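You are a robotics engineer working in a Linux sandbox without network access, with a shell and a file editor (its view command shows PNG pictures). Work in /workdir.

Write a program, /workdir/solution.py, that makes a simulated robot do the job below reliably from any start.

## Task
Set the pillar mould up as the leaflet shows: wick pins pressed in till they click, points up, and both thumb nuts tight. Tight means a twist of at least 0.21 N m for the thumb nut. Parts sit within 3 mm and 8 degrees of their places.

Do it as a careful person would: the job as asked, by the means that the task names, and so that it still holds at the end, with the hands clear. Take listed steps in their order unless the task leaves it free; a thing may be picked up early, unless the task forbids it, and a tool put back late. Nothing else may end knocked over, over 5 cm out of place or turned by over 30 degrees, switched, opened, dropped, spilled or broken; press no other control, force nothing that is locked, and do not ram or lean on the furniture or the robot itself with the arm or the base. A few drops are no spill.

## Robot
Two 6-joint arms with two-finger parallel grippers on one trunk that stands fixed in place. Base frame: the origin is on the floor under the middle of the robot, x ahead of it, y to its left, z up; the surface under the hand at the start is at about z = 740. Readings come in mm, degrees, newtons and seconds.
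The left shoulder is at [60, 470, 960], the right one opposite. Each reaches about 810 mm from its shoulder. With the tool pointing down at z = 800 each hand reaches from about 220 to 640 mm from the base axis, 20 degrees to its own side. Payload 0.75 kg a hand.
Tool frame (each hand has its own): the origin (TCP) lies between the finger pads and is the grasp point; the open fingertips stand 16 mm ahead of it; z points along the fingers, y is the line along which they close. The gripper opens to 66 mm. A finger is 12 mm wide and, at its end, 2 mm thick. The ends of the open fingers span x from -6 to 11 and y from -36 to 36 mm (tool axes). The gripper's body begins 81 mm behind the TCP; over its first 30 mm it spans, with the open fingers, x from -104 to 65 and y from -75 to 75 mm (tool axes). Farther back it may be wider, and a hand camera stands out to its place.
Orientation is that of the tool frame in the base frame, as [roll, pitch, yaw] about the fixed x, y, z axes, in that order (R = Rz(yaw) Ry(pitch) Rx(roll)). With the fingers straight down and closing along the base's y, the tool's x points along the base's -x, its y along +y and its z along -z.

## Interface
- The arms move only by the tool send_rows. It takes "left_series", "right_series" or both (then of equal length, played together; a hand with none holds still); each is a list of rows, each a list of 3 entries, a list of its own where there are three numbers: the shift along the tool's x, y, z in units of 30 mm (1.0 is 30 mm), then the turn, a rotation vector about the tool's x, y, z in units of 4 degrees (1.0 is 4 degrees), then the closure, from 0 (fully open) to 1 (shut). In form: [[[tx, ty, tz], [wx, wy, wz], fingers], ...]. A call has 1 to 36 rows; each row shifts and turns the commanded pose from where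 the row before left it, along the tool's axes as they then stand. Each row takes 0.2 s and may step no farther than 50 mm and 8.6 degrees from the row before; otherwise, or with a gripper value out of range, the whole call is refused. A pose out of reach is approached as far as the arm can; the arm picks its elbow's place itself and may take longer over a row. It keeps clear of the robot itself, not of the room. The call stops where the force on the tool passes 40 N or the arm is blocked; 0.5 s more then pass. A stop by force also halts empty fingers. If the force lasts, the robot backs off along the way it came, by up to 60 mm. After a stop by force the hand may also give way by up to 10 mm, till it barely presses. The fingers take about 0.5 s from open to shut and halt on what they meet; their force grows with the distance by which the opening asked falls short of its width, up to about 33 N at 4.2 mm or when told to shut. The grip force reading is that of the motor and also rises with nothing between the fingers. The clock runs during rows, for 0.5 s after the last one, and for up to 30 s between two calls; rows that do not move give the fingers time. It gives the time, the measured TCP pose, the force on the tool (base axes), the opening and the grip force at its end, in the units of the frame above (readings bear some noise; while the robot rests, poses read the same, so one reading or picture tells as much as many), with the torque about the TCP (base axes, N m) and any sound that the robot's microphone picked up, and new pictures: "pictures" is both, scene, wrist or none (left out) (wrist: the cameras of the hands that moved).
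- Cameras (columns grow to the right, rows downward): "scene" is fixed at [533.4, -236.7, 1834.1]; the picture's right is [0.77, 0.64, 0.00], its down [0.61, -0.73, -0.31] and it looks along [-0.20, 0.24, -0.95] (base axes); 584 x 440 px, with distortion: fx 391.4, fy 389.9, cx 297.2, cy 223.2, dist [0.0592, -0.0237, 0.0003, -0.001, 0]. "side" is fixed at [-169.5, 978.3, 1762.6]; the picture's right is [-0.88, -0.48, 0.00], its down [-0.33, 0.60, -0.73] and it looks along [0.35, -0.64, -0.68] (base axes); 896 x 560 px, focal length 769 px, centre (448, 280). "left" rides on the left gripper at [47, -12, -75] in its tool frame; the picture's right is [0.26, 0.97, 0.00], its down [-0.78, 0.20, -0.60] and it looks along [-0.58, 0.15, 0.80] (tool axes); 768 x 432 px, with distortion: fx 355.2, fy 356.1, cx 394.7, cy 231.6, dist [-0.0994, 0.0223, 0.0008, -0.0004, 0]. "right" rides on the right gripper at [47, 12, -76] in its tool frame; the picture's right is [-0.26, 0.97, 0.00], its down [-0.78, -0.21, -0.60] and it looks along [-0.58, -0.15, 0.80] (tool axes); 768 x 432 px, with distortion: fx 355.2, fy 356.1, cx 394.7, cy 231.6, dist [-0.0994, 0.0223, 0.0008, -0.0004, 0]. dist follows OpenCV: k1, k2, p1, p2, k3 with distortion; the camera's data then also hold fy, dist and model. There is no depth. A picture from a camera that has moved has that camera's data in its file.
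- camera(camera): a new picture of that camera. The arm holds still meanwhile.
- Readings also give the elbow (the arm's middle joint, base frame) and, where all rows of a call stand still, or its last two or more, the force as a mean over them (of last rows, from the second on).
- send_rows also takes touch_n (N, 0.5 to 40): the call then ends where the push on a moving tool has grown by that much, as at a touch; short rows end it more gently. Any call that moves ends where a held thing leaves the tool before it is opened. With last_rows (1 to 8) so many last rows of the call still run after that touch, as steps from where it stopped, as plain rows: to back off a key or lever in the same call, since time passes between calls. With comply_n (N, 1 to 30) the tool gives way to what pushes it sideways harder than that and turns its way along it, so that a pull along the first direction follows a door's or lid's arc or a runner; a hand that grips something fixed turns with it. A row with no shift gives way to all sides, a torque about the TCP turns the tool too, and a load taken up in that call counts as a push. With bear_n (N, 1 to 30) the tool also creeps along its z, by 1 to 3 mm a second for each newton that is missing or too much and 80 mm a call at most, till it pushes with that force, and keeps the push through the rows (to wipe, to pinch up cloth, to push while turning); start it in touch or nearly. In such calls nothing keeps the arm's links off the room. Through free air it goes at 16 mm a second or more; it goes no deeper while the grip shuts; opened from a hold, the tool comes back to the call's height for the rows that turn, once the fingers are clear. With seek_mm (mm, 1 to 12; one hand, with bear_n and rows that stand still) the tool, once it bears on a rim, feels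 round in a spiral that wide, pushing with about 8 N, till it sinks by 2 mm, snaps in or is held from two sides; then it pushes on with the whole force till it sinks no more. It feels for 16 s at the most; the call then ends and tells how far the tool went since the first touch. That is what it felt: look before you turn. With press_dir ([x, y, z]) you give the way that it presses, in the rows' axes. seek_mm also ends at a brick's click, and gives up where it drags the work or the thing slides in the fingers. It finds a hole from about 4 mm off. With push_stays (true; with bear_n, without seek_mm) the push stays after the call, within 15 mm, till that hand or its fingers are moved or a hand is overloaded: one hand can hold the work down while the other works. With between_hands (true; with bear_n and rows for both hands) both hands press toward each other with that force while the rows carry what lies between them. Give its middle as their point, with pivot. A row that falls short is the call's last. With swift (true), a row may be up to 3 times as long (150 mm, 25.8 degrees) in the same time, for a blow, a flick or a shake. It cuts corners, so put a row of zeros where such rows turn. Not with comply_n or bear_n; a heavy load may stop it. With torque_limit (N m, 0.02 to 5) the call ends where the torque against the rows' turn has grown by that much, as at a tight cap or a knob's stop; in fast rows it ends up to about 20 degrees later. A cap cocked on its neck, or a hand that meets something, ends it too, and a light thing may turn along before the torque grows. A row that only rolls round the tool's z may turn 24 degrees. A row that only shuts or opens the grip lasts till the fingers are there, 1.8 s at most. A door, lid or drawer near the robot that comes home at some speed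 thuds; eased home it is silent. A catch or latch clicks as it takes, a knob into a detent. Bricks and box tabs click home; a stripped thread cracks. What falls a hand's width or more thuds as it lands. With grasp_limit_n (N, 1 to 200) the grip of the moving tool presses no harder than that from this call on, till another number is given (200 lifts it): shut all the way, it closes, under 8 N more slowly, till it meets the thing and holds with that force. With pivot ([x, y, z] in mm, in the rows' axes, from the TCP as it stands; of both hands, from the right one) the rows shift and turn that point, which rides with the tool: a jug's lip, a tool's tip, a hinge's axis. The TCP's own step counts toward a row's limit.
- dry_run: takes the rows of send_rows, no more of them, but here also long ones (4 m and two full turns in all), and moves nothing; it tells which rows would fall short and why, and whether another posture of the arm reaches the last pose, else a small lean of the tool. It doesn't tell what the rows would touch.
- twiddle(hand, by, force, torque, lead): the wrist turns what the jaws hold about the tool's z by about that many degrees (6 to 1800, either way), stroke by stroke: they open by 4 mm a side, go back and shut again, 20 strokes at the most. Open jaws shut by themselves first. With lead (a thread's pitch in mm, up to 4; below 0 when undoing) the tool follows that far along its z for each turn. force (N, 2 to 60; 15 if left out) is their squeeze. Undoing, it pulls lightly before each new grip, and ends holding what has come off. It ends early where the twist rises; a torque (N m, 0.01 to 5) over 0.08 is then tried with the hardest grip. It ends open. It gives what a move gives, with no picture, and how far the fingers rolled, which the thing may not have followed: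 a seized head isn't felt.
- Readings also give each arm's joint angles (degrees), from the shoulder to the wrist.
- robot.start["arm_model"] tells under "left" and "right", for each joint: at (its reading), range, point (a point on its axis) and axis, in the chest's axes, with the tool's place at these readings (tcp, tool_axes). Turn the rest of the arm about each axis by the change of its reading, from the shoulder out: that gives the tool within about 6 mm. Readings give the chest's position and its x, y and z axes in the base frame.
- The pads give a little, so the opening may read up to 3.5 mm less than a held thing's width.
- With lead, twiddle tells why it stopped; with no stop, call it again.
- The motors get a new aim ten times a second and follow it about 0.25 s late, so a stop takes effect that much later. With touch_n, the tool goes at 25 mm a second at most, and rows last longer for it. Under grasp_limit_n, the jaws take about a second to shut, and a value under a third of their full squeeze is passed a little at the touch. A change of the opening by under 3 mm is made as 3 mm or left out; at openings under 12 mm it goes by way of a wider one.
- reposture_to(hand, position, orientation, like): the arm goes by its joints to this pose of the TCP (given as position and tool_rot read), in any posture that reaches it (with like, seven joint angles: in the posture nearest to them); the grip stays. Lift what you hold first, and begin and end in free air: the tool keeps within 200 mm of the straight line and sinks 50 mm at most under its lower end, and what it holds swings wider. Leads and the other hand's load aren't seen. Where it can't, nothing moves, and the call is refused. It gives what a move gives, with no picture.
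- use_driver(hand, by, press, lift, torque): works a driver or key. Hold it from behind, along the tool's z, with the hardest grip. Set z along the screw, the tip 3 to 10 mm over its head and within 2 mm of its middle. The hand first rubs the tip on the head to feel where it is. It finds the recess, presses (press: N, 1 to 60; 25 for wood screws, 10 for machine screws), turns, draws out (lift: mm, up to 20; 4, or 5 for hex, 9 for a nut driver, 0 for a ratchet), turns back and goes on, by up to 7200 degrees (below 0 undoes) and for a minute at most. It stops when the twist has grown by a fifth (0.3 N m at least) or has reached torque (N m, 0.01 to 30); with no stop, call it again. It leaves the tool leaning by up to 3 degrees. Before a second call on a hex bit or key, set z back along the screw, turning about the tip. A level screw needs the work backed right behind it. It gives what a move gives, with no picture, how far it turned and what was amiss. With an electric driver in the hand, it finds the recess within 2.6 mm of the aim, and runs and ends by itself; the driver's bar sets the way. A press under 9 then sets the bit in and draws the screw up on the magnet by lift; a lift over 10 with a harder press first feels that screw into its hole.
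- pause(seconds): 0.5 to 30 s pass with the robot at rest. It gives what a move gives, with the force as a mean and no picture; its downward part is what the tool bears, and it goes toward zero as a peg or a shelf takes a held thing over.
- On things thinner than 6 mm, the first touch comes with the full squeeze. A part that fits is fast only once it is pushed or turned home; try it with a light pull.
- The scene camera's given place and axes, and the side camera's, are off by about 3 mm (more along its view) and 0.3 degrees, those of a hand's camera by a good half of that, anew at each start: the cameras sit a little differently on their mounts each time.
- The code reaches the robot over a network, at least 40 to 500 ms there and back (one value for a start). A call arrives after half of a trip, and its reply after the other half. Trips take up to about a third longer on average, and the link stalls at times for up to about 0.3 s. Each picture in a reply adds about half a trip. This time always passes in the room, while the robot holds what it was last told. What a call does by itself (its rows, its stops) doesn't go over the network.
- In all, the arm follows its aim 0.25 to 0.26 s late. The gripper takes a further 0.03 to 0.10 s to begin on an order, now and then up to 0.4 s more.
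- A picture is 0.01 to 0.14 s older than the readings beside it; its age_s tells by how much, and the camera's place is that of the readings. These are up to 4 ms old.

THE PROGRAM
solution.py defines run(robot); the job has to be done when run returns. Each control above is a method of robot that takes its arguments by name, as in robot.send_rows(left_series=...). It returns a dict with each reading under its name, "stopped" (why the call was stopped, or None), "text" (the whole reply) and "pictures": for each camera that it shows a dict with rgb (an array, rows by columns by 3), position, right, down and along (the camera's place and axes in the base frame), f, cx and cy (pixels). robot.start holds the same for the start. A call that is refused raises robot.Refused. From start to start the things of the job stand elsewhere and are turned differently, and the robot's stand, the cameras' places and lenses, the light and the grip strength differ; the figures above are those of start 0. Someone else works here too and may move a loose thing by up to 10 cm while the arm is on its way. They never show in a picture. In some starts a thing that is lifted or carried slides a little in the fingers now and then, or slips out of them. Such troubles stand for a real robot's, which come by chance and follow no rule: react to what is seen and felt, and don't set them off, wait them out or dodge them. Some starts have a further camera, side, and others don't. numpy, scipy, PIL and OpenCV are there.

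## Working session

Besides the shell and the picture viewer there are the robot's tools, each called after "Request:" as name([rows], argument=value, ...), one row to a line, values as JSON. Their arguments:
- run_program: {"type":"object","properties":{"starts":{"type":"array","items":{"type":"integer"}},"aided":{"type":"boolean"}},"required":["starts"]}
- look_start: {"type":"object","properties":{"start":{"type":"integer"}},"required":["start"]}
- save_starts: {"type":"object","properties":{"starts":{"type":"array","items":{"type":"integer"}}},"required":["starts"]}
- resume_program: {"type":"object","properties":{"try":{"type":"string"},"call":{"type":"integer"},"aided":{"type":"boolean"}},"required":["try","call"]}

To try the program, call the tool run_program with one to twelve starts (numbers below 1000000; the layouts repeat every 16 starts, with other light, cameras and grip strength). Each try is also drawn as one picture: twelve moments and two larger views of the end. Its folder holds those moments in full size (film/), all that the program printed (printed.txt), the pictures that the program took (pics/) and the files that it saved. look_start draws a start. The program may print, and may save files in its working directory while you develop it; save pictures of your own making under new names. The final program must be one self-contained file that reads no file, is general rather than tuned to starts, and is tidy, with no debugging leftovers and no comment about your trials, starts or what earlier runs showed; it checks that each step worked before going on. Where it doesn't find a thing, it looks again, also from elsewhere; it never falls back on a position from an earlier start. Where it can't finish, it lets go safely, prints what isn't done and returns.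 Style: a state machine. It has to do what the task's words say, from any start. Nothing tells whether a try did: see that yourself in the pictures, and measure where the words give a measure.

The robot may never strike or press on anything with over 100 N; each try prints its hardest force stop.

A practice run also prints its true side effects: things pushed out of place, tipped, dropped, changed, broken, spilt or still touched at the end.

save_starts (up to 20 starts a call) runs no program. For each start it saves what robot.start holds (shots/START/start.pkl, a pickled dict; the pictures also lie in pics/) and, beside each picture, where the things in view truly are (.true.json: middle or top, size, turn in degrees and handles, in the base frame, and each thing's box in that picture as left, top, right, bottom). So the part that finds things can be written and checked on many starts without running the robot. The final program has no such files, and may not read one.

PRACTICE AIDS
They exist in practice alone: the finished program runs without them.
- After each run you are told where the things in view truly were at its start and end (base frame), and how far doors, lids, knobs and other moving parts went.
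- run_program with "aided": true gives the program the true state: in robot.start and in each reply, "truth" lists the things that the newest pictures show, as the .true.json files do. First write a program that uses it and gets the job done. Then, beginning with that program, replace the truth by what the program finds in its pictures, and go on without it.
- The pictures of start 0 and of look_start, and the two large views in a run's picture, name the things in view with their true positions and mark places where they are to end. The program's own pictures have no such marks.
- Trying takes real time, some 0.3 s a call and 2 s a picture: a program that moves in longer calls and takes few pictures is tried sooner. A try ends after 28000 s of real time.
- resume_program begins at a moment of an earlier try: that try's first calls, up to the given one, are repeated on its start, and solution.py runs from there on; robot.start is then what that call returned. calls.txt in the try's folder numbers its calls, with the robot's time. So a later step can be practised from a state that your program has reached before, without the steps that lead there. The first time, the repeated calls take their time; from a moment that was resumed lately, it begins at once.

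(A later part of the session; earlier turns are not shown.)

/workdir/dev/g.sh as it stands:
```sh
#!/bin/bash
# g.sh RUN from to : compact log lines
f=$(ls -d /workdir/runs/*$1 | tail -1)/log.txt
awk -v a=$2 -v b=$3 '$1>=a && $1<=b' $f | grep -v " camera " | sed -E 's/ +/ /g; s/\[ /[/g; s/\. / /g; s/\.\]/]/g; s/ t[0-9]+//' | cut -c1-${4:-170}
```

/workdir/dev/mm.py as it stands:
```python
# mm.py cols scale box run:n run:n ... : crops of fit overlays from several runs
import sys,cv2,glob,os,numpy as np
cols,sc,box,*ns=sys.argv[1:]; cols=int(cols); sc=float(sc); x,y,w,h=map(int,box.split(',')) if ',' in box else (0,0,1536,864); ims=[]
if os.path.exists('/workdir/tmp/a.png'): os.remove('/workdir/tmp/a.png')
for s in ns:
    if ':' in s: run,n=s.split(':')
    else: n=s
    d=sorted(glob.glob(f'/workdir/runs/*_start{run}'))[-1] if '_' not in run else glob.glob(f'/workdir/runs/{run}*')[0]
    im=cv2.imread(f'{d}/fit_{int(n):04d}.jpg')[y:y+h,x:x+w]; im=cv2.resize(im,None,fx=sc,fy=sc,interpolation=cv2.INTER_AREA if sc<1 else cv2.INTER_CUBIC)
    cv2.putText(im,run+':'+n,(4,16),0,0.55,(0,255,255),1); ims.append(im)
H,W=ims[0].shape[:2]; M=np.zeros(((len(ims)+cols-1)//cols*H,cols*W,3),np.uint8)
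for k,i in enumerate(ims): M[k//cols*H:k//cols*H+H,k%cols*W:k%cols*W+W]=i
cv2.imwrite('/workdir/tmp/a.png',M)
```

View /workdir/tmp/a.png

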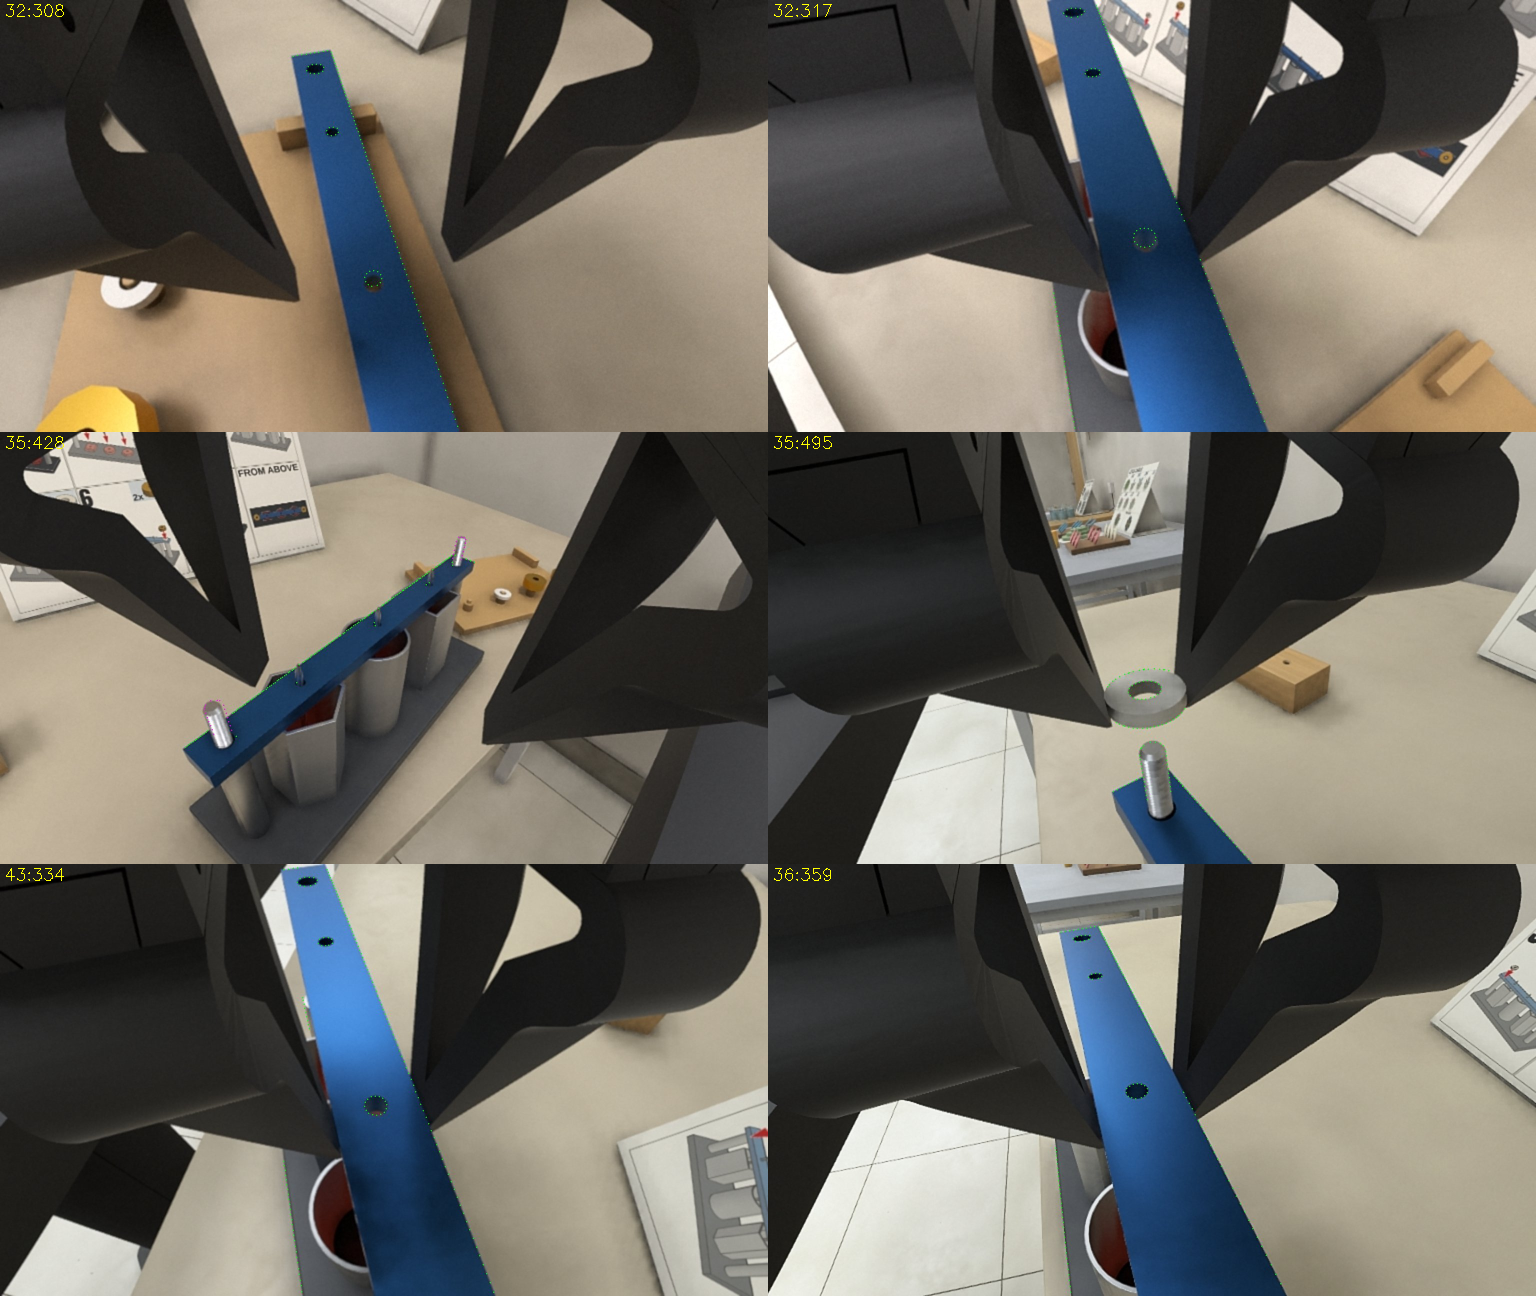

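```bash
cd /workdir && bash dev/g.sh 030_start32 842 906 230| grep -v "nudge\|grip<\|press<"; bash dev/g.sh 030_start46 640 700 200| grep -v "nudge\|press<"
```

```text
843 travel<park<travel l [277.4 433.5 1069.2] F [10 -3 4] T 0.0 w 43.0 0 
844 travel<park<travel l [235.6 465 1059.9] F [10 -0 6] T -0.01 w 43.0 0 
845 travel<travel<tighten r [302.8 -196.7 938.1] F [-7 -10 0] T -0.08 w 66.0 0 
846 travel<travel<tighten r [290.3 -169.2 921.5] F [-7 -11 -1] T -0.04 w 66.0 0 
847 travel<travel<tighten r [268.4 -128.6 905.4] F [-5 -12 0] T -0.08 w 66.0 0 
848 fit bridge bar 0.88 43 d [-2.2 1.3 0.1 -0 -0 -0.6]
848 fit bridge bar 1.00 36 d [-0 -0 0 0 -0 -0]
848 fit base 0.00 0 d [0 0 0 0 0 -0]
848 fit thumb nut 0.89 101 d [-0.1 0 -0.6 0 -0 1.1]
851 glide<tighten<tighten r [269 -123.8 881 ] F [2 3 5] T -0.03 w 43.0 0 
858 roll<tighten<tighten r [269.3 -124.6 874.7] F [-1 -1 6] T 0.07 w 28.2 26 
861 roll<tighten<tighten r [270.4 -124.9 875.2] F [-1 -1 -2] T -0.03 w 43.2 0 
864 roll<tighten<tighten r [269.4 -124.2 874.3] F [2 3 8] T 0.04 w 29.0 26 
867 roll<tighten<tighten r [270.1 -124.5 874.6] F [-1 -3 -3] T 0.01 w 42.8 0 
870 roll<tighten<tighten r [269.4 -124.5 873.8] F [-2 -3 7] T -0.02 w 29.0 26 
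873 roll<tighten<tighten r [270.1 -124.6 874.3] F [1 3 -1] T -0.01 w 43.0 0 
876 roll<tighten<tighten r [269.5 -124.1 872.8] F [2 2 7] T 0.08 w 28.2 26 
879 roll<tighten<tighten r [270 -124.3 873.3] F [0 2 -1] T -0.02 w 43.2 0 
882 roll<tighten<tighten r [269.4 -124 872.2] F [-1 0 5] T 0.07 w 29.0 26 
885 roll<tighten<tighten r [269.9 -124.3 872.8] F [-0 1 -2] T -0.01 w 43.0 0 
888 roll<tighten<tighten r [269.3 -124.2 871.2] F [-3 -4 4] T 0.05 w 29.0 25 
891 roll<tighten<tighten r [270 -124.2 871.6] F [-0 -0 -3] T 0.01 w 43.0 0 
894 roll<tighten<tighten r [269.4 -124.1 870.1] F [1 3 8] T 0.07 w 28.2 25 
897 roll<tighten<tighten r [270.4 -124.7 870.5] F [-2 -4 -3] T -0.01 w 43.2 0 
900 roll<tighten<tighten r [268 -123.8 868.9] F [-2 -0 -0] T -0.09 w 28.5 24 stopped in row 26 (right hand): the torque grew by the amount asked; the commanded pose is now the measured one
901 roll<wring<tighten r [267.9 -123.8 868.9] F [-0 -1 -0] T 0.18 w 28.5 24 
902 roll<wring<tighten r [267.9 -123.8 868.9] F [2 6 4] T 0.35 w 28.5 24 
903 roll<wring<tighten r [267.7 -123.6 868.9] F [2 4 0] T 0.38 w 28.5 24 
904 roll<wring<tighten r [267.5 -123.5 868.9] F [2 4 1] T 0.39 w 28.5 24 
904 ## wring 0.40
906 glide<tighten<tighten r [270.6 -124.1 908.5] F [-1 -1 -9] T 0.05 w 43.5 0 
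906 ## tighten right
906 ## choose FINISH
906 ## !! The mould is set up.
640 travel<travel<tighten r [309.5 -9 911.2] F [-10 -20 -2] T -0.01 w 66.1 0 
641 fit bridge bar 0.96 27 d [0.8 -0.2 0 0 0 0.1]
641 fit bridge bar 0.96 25 d [-0 0.3 -0 -0 0 0.2]
641 fit base 0.00 0 d [0 0 0 0 0 0]
641 fit thumb nut 0.94 101 d [-0.2 -0.7 -1.7 -0 -0 -0.4]
642 grip<tighten<tighten r [309.4 -8.3 911.1] F [-10 -19 -4] T 0.04 w 42.9 0 
643 glide<tighten<tighten r [309.2 -7.9 887.2] F [1 3 5] T -0.02 w 42.9 0 
648 grip<tighten<tighten r [309.4 -9.1 881.8] F [-4 -7 3] T 0.02 w 28.4 32 
650 roll<tighten<tighten r [309.8 -9.3 880.2] F [0 1 10] T 0.11 w 28.1 33 
652 grip<tighten<tighten r [309.8 -9.3 879.4] F [-3 -4 -3] T 0.0 w 43.2 0 
653 roll<tighten<tighten r [310.2 -9.5 879.9] F [-4 -8 -3] T -0.04 w 43.2 0 
654 grip<tighten<tighten r [309.7 -9.3 880 ] F [-4 -7 -0] T 0.02 w 28.7 32 
656 roll<tighten<tighten r [310 -9.1 878.3] F [-0 1 9] T 0.09 w 28.7 32 
658 grip<tighten<tighten r [310.4 -8 878.2] F [-2 -5 -1] T -0.02 w 42.6 0 
659 roll<tighten<tighten r [310.5 -7.8 878.5] F [5 9 2] T -0.05 w 42.6 0 
660 grip<tighten<tighten r [310.9 -8 878.5] F [3 6 1] T -0.09 w 28.7 33 
662 roll<tighten<tighten r [309.3 -6.9 876.2] F [-5 -8 4] T 0.07 w 28.1 32 
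664 grip<tighten<tighten r [309.3 -6.7 876.9] F [-8 -14 -3] T 0.03 w 43.2 0 
665 roll<tighten<tighten r [309.7 -5.4 876.1] F [3 6 0] T 0.0 w 43.2 0 
666 grip<tighten<tighten r [311.5 -6.8 876.1] F [5 7 1] T -0.05 w 28.4 32 
668 roll<tighten<tighten r [308.8 -6.4 874.2] F [-8 -16 4] T 0.06 w 28.4 32 
670 grip<tighten<tighten r [309.1 -5.4 874.3] F [-0 -1 -1] T 0.03 w 43.2 0 
671 roll<tighten<tighten r [309.1 -6.4 874.3] F [-2 -5 -2] T -0.01 w 43.2 0 
672 grip<tighten<tighten r [310.7 -7.5 874.4] F [4 7 3] T -0.04 w 28.7 32 
674 roll<tighten<tighten r [308.9 -7.1 871.8] F [-5 -8 4] T 0.17 w 27.5 29 
675 roll<wring<tighten r [309 -7 871.7] F [-6 -9 4] T 0.12 w 27.5 28 
676 roll<wring<tighten r [309 -7 871.7] F [-7 -10 2] T 0.13 w 27.5 28 
677 roll<wring<tighten r [309.1 -7 871.7] F [-6 -11 2] T 0.11 w 27.5 29 
678 roll<wring<tighten r [309.1 -7 871.7] F [-6 -9 3] T 0.1 w 27.5 28 
679 roll<wring<tighten r [309.2 -7 871.6] F [-6 -10 4] T 0.1 w 27.5 28 
680 roll<wring<tighten r [309.2 -7 871.6] F [-6 -9 4] T 0.09 w 27.5 28 
681 roll<wring<tighten r [309.3 -7 871.6] F [-6 -9 4] T 0.09 w 27.5 28 
682 roll<wring<tighten r [309.3 -6.9 871.6] F [-4 -7 6] T 0.07 w 27.5 28 
683 roll<wring<tighten r [309.3 -6.9 871.6] F [-6 -10 3] T 0.13 w 27.5 28 
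684 roll<wring<tighten r [309.5 -6.8 871.6] F [7 15 14] T 0.11 w 27.5 28 
685 roll<wring<tighten r [309.4 -6.8 871.6] F [2 3 8] T 0.12 w 27.5 28 
686 roll<wring<tighten r [309.5 -6.8 871.6] F [-4 -7 5] T 0.06 w 27.5 28 
687 roll<wring<tighten r [309.5 -6.9 871.6] F [-7 -12 2] T 0.05 w 27.5 28 
687 ## wring 0.12
688 grip<tighten<tighten r [309.5 -8.3 868 ] F [-6 -10 1] T 0.04 w 42.6 0 
689 roll<tighten<tighten r [306 -9.2 866.6] F [0 6 9] T -0.32 w 42.9 1 
690 grip<tighten<tighten r [307.2 -10.9 866.6] F [-8 -12 4] T -0.15 w 0.0 21 
690 ## !! tighten: the fingers missed the thumb nut
692 grip<back_off<recover r [303.5 -8.9 866.1] F [3 7 3] T -0.08 w 20.0 0 
693 glide<back_off<recover r [303.4 -7.9 922.6] F [0 -2 -8] T -0.02 w 20.0 0 
694 travel<travel<inspect r [255.2 -157.6 962.9] F [7 12 1] T 0.06 w 20.0 0 
695 travel<travel<inspect r [229.4 -213.2 944.6] F [6 12 0] T 0.06 w 20.0 0 
696 fit bridge bar 1.00 42 d [0 -0.2 -0.5 -0 0 -0.4]
696 fit bridge bar 1.00 41 d [0.2 -0.3 -0.2 -0 -0 -0.1]
696 fit base 0.90 9 d [-0.8 -0.2 0 0 -0 0 ]
696 ## search [[233.0, -548.0], [859.0, 547.0]] [('leafl', 746, -150, -95), ('base', 322, -128, 95), ('parts', 510, -323, -99), ('pin b', 538, 259, 93)]
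696 ## choose TIGHTEN
697 grip<tighten<tighten r [229.4 -213.5 944.5] F [5 10 -1] T 0.01 w 66.1 0 
698 travel<travel<tighten r [297.2 -52.6 931.4] F [-9 -16 -3] T 0.01 w 66.1 0 
699 travel<travel<tighten r [308.4 -7.6 911.4] F [-11 -19 -3] T -0.04 w 66.1 0 
700 fit bridge bar 0.96 23 d [0 0.2 -0 -0 -0 -0.2]
700 fit bridge bar 0.96 24 d [-0 -0.8 0 0 -0 -0.4]
700 fit base 0.00 0 d [0 0 0 0 0 -0]
700 ## !! tighten: the base is not where it was
```

```bash
cd /workdir && bash dev/g.sh 030_start32 786 841 150| grep -v "nudge\|grip<\|press<"; bash dev/g.sh 030_start44 575 628 150| grep -v "nudge\|press<\|grip<" | grep -v "w 4[23]"; ls runs/030_start32; cat runs/030_start32/printed.txt | tail -3
```

```text
786 travel<park<travel r [233.2 -479.4 1059.7] F [10 1 4] T 0.02 w 39.0 0 
787 travel<travel<tighten l [416.4 134.3 935.4] F [-12 13 -1] T -0.03 w 66.0 0 
788 travel<travel<tighten l [407.2 85.8 910.6] F [-12 14 -2] T -0.04 w 66.0 0 
789 fit bridge bar 0.91 75 d [0.7 -0.8 -0.2 -0 -0 -0.7]
789 fit bridge bar 1.00 67 d [0.1 0.1 -0 -0 0 0 ]
789 fit base 0.00 0 d [0 0 0 0 -0 0]
789 fit thumb nut 0.90 96 d [0.2 -0.7 -1.3 0 -0 0.3]
792 glide<tighten<tighten l [401.2 77.6 885.7] F [2 -3 6] T -0.04 w 43.0 0 
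796 roll<tighten<tighten l [401.2 77.9 878.9] F [-2 3 7] T 0.07 w 28.2 25 
799 roll<tighten<tighten l [401 76.9 879.1] F [8 -9 2] T -0.05 w 43.2 0 
802 roll<tighten<tighten l [402.5 78.2 877.2] F [-6 7 4] T 0.07 w 28.8 25 
805 roll<tighten<tighten l [402.7 77.3 877.3] F [2 -1 -0] T 0.0 w 42.8 0 
808 roll<tighten<tighten l [402.8 78 875.5] F [-9 13 3] T 0.05 w 29.0 25 
811 roll<tighten<tighten l [403.2 77 875.8] F [7 -8 3] T -0.04 w 43.0 0 
814 roll<tighten<tighten l [403.6 77.8 873.3] F [3 -1 9] T 0.09 w 28.2 26 
817 roll<tighten<tighten l [403 77 873.8] F [-8 10 -3] T 0.01 w 43.2 0 
820 roll<tighten<tighten l [403.9 77.8 871.6] F [-8 11 3] T 0.07 w 28.5 26 
823 roll<tighten<tighten l [404.1 76.2 872.1] F [4 -5 1] T -0.11 w 43.5 0 
826 roll<tighten<tighten l [407.4 79.1 869.9] F [7 -8 3] T -0.05 w 27.0 26 stopped in row 28 (left hand): the torque grew by the amount asked; the com
827 roll<wring<tighten l [407.6 79 869.8] F [4 -4 1] T 0.09 w 27.0 26 
828 roll<wring<tighten l [407.7 78.9 869.8] F [3 -3 1] T 0.18 w 27.0 26 
829 roll<wring<tighten l [407.8 78.9 869.7] F [6 -6 3] T 0.19 w 27.0 25 
830 roll<wring<tighten l [407.9 78.8 869.8] F [4 -6 2] T 0.27 w 27.0 26 
831 roll<wring<tighten l [407.9 78.7 869.8] F [6 -7 2] T 0.23 w 27.0 26 
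832 roll<wring<tighten l [407.8 78.7 869.9] F [-7 7 0] T 0.32 w 27.0 26 
833 roll<wring<tighten l [407.9 78.6 869.9] F [4 -6 1] T 0.26 w 27.0 26 
834 roll<wring<tighten l [407.9 78.4 869.8] F [11 -13 5] T 0.35 w 27.0 25 
835 roll<wring<tighten l [407.9 78.4 869.9] F [11 -13 5] T 0.37 w 27.0 25 
836 roll<wring<tighten l [407.8 78.3 869.9] F [5 -6 2] T 0.34 w 27.0 26 
837 roll<wring<tighten l [407.7 78.3 870 ] F [-1 0 -1] T 0.31 w 27.0 25 
838 roll<wring<tighten l [407.7 78.2 870 ] F [5 -6 1] T 0.32 w 27.0 25 
839 roll<wring<tighten l [407.6 78.2 870.1] F [-2 1 1] T 0.3 w 27.0 25 
839 ## wring 0.38
841 glide<tighten<tighten l [407.1 79.1 902.7] F [3 -3 -7] T -0.01 w 43.0 0 
841 ## tighten left
841 ## choose TIGHTEN
575 fit bridge bar 0.90 88 d [0.4 -0.3 0 0 -0.1 0.2]
575 fit bridge bar 0.90 78 d [0 0 0 0 0 0.1]
575 fit base 0.00 0 d [0 0 0 0 -0 -0]
575 fit thumb nut 0.95 87 d [-0.8 0.2 -1.8 0 0 0.7]
582 roll<tighten<tighten r [458.9 -157.8 881.2] F [1 0 5] T 0.09 w 29.0 33 
588 roll<tighten<tighten r [459 -158.2 879.9] F [4 2 7] T 0.07 w 28.2 33 
594 roll<tighten<tighten r [459.2 -158 878.7] F [4 3 6] T 0.07 w 28.7 32 
600 roll<tighten<tighten r [459.2 -158.2 876.7] F [-1 -2 5] T 0.03 w 28.7 33 
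606 roll<tighten<tighten r [459 -158.3 874.9] F [0 1 5] T 0.08 w 28.1 33 
612 roll<tighten<tighten r [458.7 -158.4 871.9] F [2 2 5] T 0.12 w 27.9 33 
618 roll<tighten<tighten r [457.2 -154.9 870.3] F [-1 2 1] T -0.07 w 26.6 31 stopped in row 13 (right hand): the torque grew by the amount asked; the 
619 roll<wring<tighten r [457.2 -154.9 870.3] F [-2 1 0] T 0.04 w 26.5 32 
620 roll<wring<tighten r [457.4 -154.9 870.3] F [9 8 3] T 0.09 w 26.5 33 
621 roll<wring<tighten r [457.4 -155 870.3] F [-7 -2 0] T 0.02 w 26.5 32 
622 roll<wring<tighten r [457.5 -155 870.3] F [-6 -3 0] T 0.14 w 26.6 32 
623 roll<wring<tighten r [457.6 -155 870.3] F [-5 -2 -0] T 0.26 w 26.6 32 
624 roll<wring<tighten r [457.7 -155 870.3] F [-6 -2 -1] T 0.38 w 26.6 32 
625 roll<wring<tighten r [457.7 -154.8 870.3] F [-3 0 -0] T 0.42 w 26.6 32 
626 roll<wring<tighten r [457.8 -154.6 870.3] F [-1 0 -0] T 0.53 w 26.7 32 
626 ## wring 0.46
628 ## tighten right
628 ## choose TIGHTEN
calls.txt
film
film.png
fit_0008.jpg
fit_0011.jpg
fit_0014.jpg
fit_0017.jpg
fit_0020.jpg
fit_0025.jpg
fit_0028.jpg
fit_0031.jpg
fit_0034.jpg
fit_0036.jpg
fit_0039.jpg
fit_0044.jpg
fit_0050.jpg
fit_0053.jpg
fit_0058.jpg
fit_0063.jpg
fit_0067.jpg
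fit_0069.jpg
fit_0079.jpg
fit_0081.jpg
fit_0083.jpg
fit_0094.jpg
fit_0096.jpg
fit_0111.jpg
fit_0113.jpg
fit_0120.jpg
fit_0122.jpg
fit_0139.jpg
fit_0141.jpg
fit_0151.jpg
fit_0153.jpg
fit_0171.jpg
fit_0174.jpg
fit_0183.jpg
fit_0185.jpg
fit_0191.jpg
fit_0198.jpg
fit_0201.jpg
fit_0210.jpg
fit_0212.jpg
fit_0225.jpg
fit_0232.jpg
fit_0234.jpg
fit_0242.jpg
fit_0244.jpg
fit_0251.jpg
fit_0260.jpg
fit_0279.jpg
fit_0285.jpg
fit_0300.jpg
fit_0306.jpg
fit_0308.jpg
fit_0317.jpg
fit_0335.jpg
fit_0342.jpg
fit_0355.jpg
fit_0363.jpg
fit_0377.jpg
fit_0384.jpg
fit_0399.jpg
fit_0416.jpg
fit_0430.jpg
fit_0445.jpg
fit_0448.jpg
fit_0463.jpg
fit_0466.jpg
fit_0469.jpg
fit_0486.jpg
fit_0497.jpg
fit_0506.jpg
fit_0520.jpg
fit_0537.jpg
fit_0547.jpg
fit_0559.jpg
fit_0576.jpg
fit_0585.jpg
fit_0596.jpg
fit_0603.jpg
fit_0606.jpg
fit_0609.jpg
fit_0626.jpg
fit_0628.jpg
fit_0635.jpg
fit_0651.jpg
fit_0658.jpg
fit_0660.jpg
fit_0667.jpg
fit_0683.jpg
fit_0690.jpg
fit_0694.jpg
fit_0702.jpg
fit_0712.jpg
fit_0724.jpg
fit_0731.jpg
fit_0733.jpg
fit_0741.jpg
fit_0754.jpg
fit_0761.jpg
fit_0763.jpg
fit_0770.jpg
fit_0780.jpg
fit_0789.jpg
fit_0848.jpg
follow.pkl
hold_0079.pkl
hold_0081.pkl
hold_0083.pkl
hold_0094.pkl
hold_0096.pkl
hold_0120.pkl
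hold_0122.pkl
hold_0151.pkl
hold_0153.pkl
hold_0183.pkl
hold_0185.pkl
hold_0191.pkl
hold_0210.pkl
hold_0212.pkl
hold_0225.pkl
hold_0242.pkl
hold_0244.pkl
hold_0251.pkl
hold_0317.pkl
hold_0335.pkl
hold_0342.pkl
hold_0355.pkl
hold_0363.pkl
hold_0377.pkl
hold_0384.pkl
hold_0399.pkl
hold_0416.pkl
hold_0430.pkl
hold_0448.pkl
hold_0486.pkl
hold_0497.pkl
hold_0506.pkl
hold_0520.pkl
hold_0537.pkl
hold_0547.pkl
hold_0559.pkl
hold_0576.pkl
hold_0585.pkl
hold_0596.pkl
hold_0626.pkl
hold_0628.pkl
hold_0635.pkl
hold_0651.pkl
hold_0667.pkl
hold_0683.pkl
hold_0702.pkl
hold_0712.pkl
hold_0724.pkl
hold_0741.pkl
hold_0754.pkl
hold_0770.pkl
hold_0780.pkl
log.txt
pics
printed.txt
scene.pkl
scene_0047.pkl
solution.py
set_down: the right arm was stopped
The mould is set up.
```

```bash
cd /workdir && bash dev/g.sh 030_start32 428 441 170; bash dev/g.sh 030_start46 701 716 150 | grep -v fit; bash dev/g.sh 030_start36 36 78 130 | grep "fit\|##";  bash dev/g.sh 030_start39 36 72 130 | grep "fit\|##"
```

```text
428 travel<travel<set_down r [589.6 -302 849.2] F [5 3 4] T -0.06 w 21.8 25 
429 travel<travel<set_down r [582.1 -301 777.7] F [5 1 3] T -0.1 w 21.8 25 
430 hold bridge bar 0.96 160 slid [0.1 0 -0.1] [-0 0.3 0 ]
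431 glide<set_down<set_down r [581.6 -303.2 755.8] F [-15 -4 13] T -0.08 w 21.8 25 
432 nudge<settle<set_down r [584.9 -302.5 755.7] F [-16 -5 14] T -0.12 w 21.8 26 
433 nudge<settle<set_down r [585.6 -302.6 755.7] F [-7 -1 16] T -0.12 w 21.8 26 
434 nudge<settle<set_down r [585.6 -302.6 755.7] F [-10 -1 16] T -0.08 w 21.8 26 
435 nudge<settle<set_down r [585.7 -302.7 755.6] F [5 2 22] T -0.06 w 21.8 25 
436 nudge<settle<set_down r [585.7 -302.7 755.7] F [-6 -1 22] T -0.25 w 21.8 26 
437 nudge<settle<set_down r [585.7 -302.7 755.6] F [-5 -2 24] T -0.07 w 21.8 26 
438 nudge<settle<set_down r [585.7 -302.7 755.7] F [-9 -4 24] T -0.07 w 21.8 26 
439 nudge<settle<set_down r [585.7 -302.7 755.7] F [-5 -0 27] T -0.07 w 21.8 26 
440 glide<set_down<set_down r [585.4 -302.3 755.8] F [-6 -2 1] T 0.01 w 21.8 25 stopped in row 9 (right hand): the force on the tool passed its limit at 40 N (the reading
440 ## !! set_down: the right arm was stopped
441 press<back_off<recover r [586.3 -302.7 755.9] F [-11 -1 12] T -0.08 w 21.8 25 
701 press<back_off<recover r [308.8 -7.2 912.9] F [-5 -8 -2] T 0.0 w 66.1 0 
702 grip<back_off<recover r [308.8 -7.1 913.1] F [-4 -7 -3] T 0.0 w 66.1 0 
703 glide<back_off<recover r [308.9 -6.7 974 ] F [-11 -20 -7] T 0.07 w 66.1 0 
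704 travel<travel<inspect r [252.8 -163.5 967.9] F [7 13 1] T 0.04 w 66.1 0 
705 travel<travel<inspect r [229.8 -211.5 943.6] F [7 12 1] T 0.03 w 66.1 0 
706 ## search [[233.0, -548.0], [859.0, 547.0]] [('leafl', 746, -150, -95), ('base', 321, -122, 98), ('parts', 510, -323, -99), ('pin b', 538, 259, 93
706 ## choose TIGHTEN
707 grip<tighten<tighten l [232.7 468.8 1064.7] F [-1 -1 -1] T 0.02 w 66.1 0 
708 travel<park<travel r [263.6 -420.3 1038.6] F [2 2 -8] T -0.05 w 66.1 0 
709 travel<park<travel r [234.4 -468.7 1063.3] F [3 1 -8] T 0.02 w 66.1 0 
710 travel<travel<tighten l [333.4 88.6 968.5] F [-8 13 -3] T -0.03 w 66.1 0 
711 travel<travel<tighten l [296.3 26.5 953.4] F [-6 12 -1] T -0.01 w 66.1 0 
712 ## !! tighten: the base is not where it was
713 press<back_off<recover l [296 27.2 954.6] F [-1 2 -1] T -0.02 w 66.1 0 
714 grip<back_off<recover l [295.9 27.1 954.7] F [1 -1 -0] T -0.02 w 66.1 0 
715 glide<back_off<recover l [294.6 29.7 1012.6] F [-7 14 -7] T 0.03 w 66.1 0 
715 ## !! recover: no clear way for the left arm
715 ## !! recover: no clear way for the left arm
715 ## !! Not done: tightening
715 ## !! finish: no clear way for the left arm
37 fit calibrate 0.97 270 d [0.7 -0.6 -0.8 -0 -0.1 -0.1]
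37 ## calibrate right True [-1.08 0.46 -0.53 2.24 2.58 -0.68]
40 fit parts board 1.00 104 d [-0.4 -0.2 -1.2 0 -0.1 -0.1]
45 fit pin block 0.99 170 d [0.8 -0.8 0.4 -0 -0.3 -0.1]
51 fit square tube 0.41 67 d [-0.5 0.3 -0.1 -0 -0.1 0.7]
51 fit round tube 0.53 81 d [-0.2 -0.6 0.5 0.1 0.1 -0.5]
51 fit hexagonal tube 0.69 109 d [-0.3 -0.8 0.9 0.1 -0.1 -5.3]
56 fit square tube 0.05 9 d [0.2 0.8 0.1 0 0 -1 ]
56 fit round tube 0.08 13 d [0.1 -0.1 0.1 -0 -0 0.1]
56 fit hexagonal tube 0.09 15 d [0 -0.3 0.1 -0 -0 -0.2]
61 fit square tube 0.39 62 d [-1.6 -0.9 -0.2 -0.1 -0.1 -0.5]
61 fit round tube 0.27 39 d [-0.4 -0.6 -0.1 -0 0 0.1]
61 fit hexagonal tube 0.30 46 d [-0.2 -0.3 1 -0 0.1 -0.7]
64 fit square tube 0.46 75 d [-2.6 0.9 1.3 -0 0 -1.1]
64 fit round tube 0.72 109 d [0.2 0.8 0.5 -0 0 0.1]
64 fit hexagonal tube 0.62 97 d [1.2 0.7 -1.2 0 0.1 0.2]
64 ## !! search: the square tube was not found
70 fit base 0.96 296 d [0.6 0.5 0 0 -0 0.9]
36 fit calibrate 0.92 369 d [-0.7 0.1 0.1 0.1 0.2 -0.1]
36 ## calibrate right True [-0.95 0.13 -0.25 1.97 0.35 0.09]
39 fit parts board 1.00 126 d [1 -1.4 0.4 -0 -0.1 -0.3]
44 fit pin block 0.89 136 d [1 -0.6 -1.3 0 0 -1.1]
50 fit square tube 0.35 55 d [-0.3 1.5 0.4 0 -0 0.7]
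50 fit round tube 0.71 101 d [0 -0.9 1.8 -0 -0.1 -0.1]
50 fit hexagonal tube 0.50 74 d [-0.3 1.2 -0.4 -0 -0.1 0.3]
53 fit square tube 0.20 32 d [0.2 1 -0.1 -0.1 -0 0.9]
53 fit round tube 0.19 28 d [2.3 3.7 0.2 -0 -0 -0.3]
53 fit hexagonal tube 0.22 34 d [2.7 2.6 0.5 -0 -0 -3.4]
58 fit square tube 0.35 57 d [0.6 -0.4 -0.4 -0 0.1 -1.4]
58 fit round tube 0.53 80 d [-1.8 0.1 -0 -0 0 0 ]
58 fit hexagonal tube 0.72 113 d [-0.7 -0.4 0.2 0 0.1 0.3]
61 fit square tube 0.16 24 d [1.1 -0.9 0 0 -0 1.7]
61 fit round tube 0.16 21 d [1.8 -0.4 -0 0 0 -0.1]
61 fit hexagonal tube 0.22 30 d [1.5 0.1 -0.1 -0 0 -0 ]
61 ## !! search: the square tube was not found
64 fit base 0.97 360 d [-0 -1.5 1 0.1 0.1 -0.1]
```

```bash
cd /workdir && python3 dev/mm.py 3 1 500,250,500,450 36:51 61 64 39:50 53 58 2>&1 | tail -1;  bash dev/g.sh 030_start36 70 86 130 | grep "fit\|##";  bash dev/g.sh 030_start39 65 82 130 | grep "fit\|##"; grep -h "fit .* tube" runs/030*/log.txt | awk '$1<70' | awk '{print $5}' | paste - - - | head -40 | tr '\t\n' ' |'
```

```text
70 fit base 0.96 296 d [0.6 0.5 0 0 -0 0.9]
80 fit square tube 0.73 83 d [1.3 0.3 0.1 0 0.1 -1.5]
80 fit round tube 0.38 40 d [0.5 -0.8 -0.3 0 0 0.2]
80 fit hexagonal tube 0.42 46 d [-0.7 -0 0.1 0 0 0.2]
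80 ## search [[340.0, -481.0], [986.0, 553.0]] [('leafl', 859, 12, -99), ('base', 535, 125, 141), ('parts', 499, -216, -111), ('pi
80 ## choose PULL [122 -30 90]
84 fit base 0.96 327 d [-0.4 -0.1 0.4 -0.1 -0.1 0.1]
74 fit square tube 0.75 122 d [-0.9 0.4 0.8 0.1 0.2 0.9]
74 fit round tube 0.44 67 d [0.5 0.5 -0.8 0 0 -1.8]
74 fit hexagonal tube 0.44 69 d [3.1 0.9 -1.5 0.1 0.1 2.1]
74 ## search [[207.0, -569.0], [855.0, 532.0]] [('leafl', 708, -110, -105), ('base', 365, -174, -12), ('parts', 354, -435, -75), (
74 ## choose PICK left square tube tilt 10 [500 140]
80 fit square tube 0.88 262 d [0.3 0.4 0.6 -0.1 -0.2 0.7]
0.29 0.83 0.46|0.42 0.56 0.76|0.10 0.05 0.03|0.73 0.21 0.35|0.40 0.54 0.72|0.41 0.73 0.62|0.28 0.20 0.21|0.82 0.39 0.35|0.41 0.53 0.69|0.05 0.08 0.09|0.39 0.27 0.30|0.46 0.72 0.62|0.35 0.71 0.50|0.20 0.19 0.22|0.35 0.53 0.72|0.16 0.16 0.22|0.47 0.51 0.76|0.43 0.66 0.57|0.00 0.00 0.00|0.23 0.16 0.16|0.82 0.32 0.38|0.43 0.58 0.72|0.43 0.70 0.55|0.71 0.38 0.24|0.90 0.89 0.35|0.55 0.87 0.48|0.73 0.52 0.74|0.37 0.35 0.74|0.27 0.33 0.26|0.05 0.08 0.37|0.37 0.67 0.41|0.66 0.49 |
```

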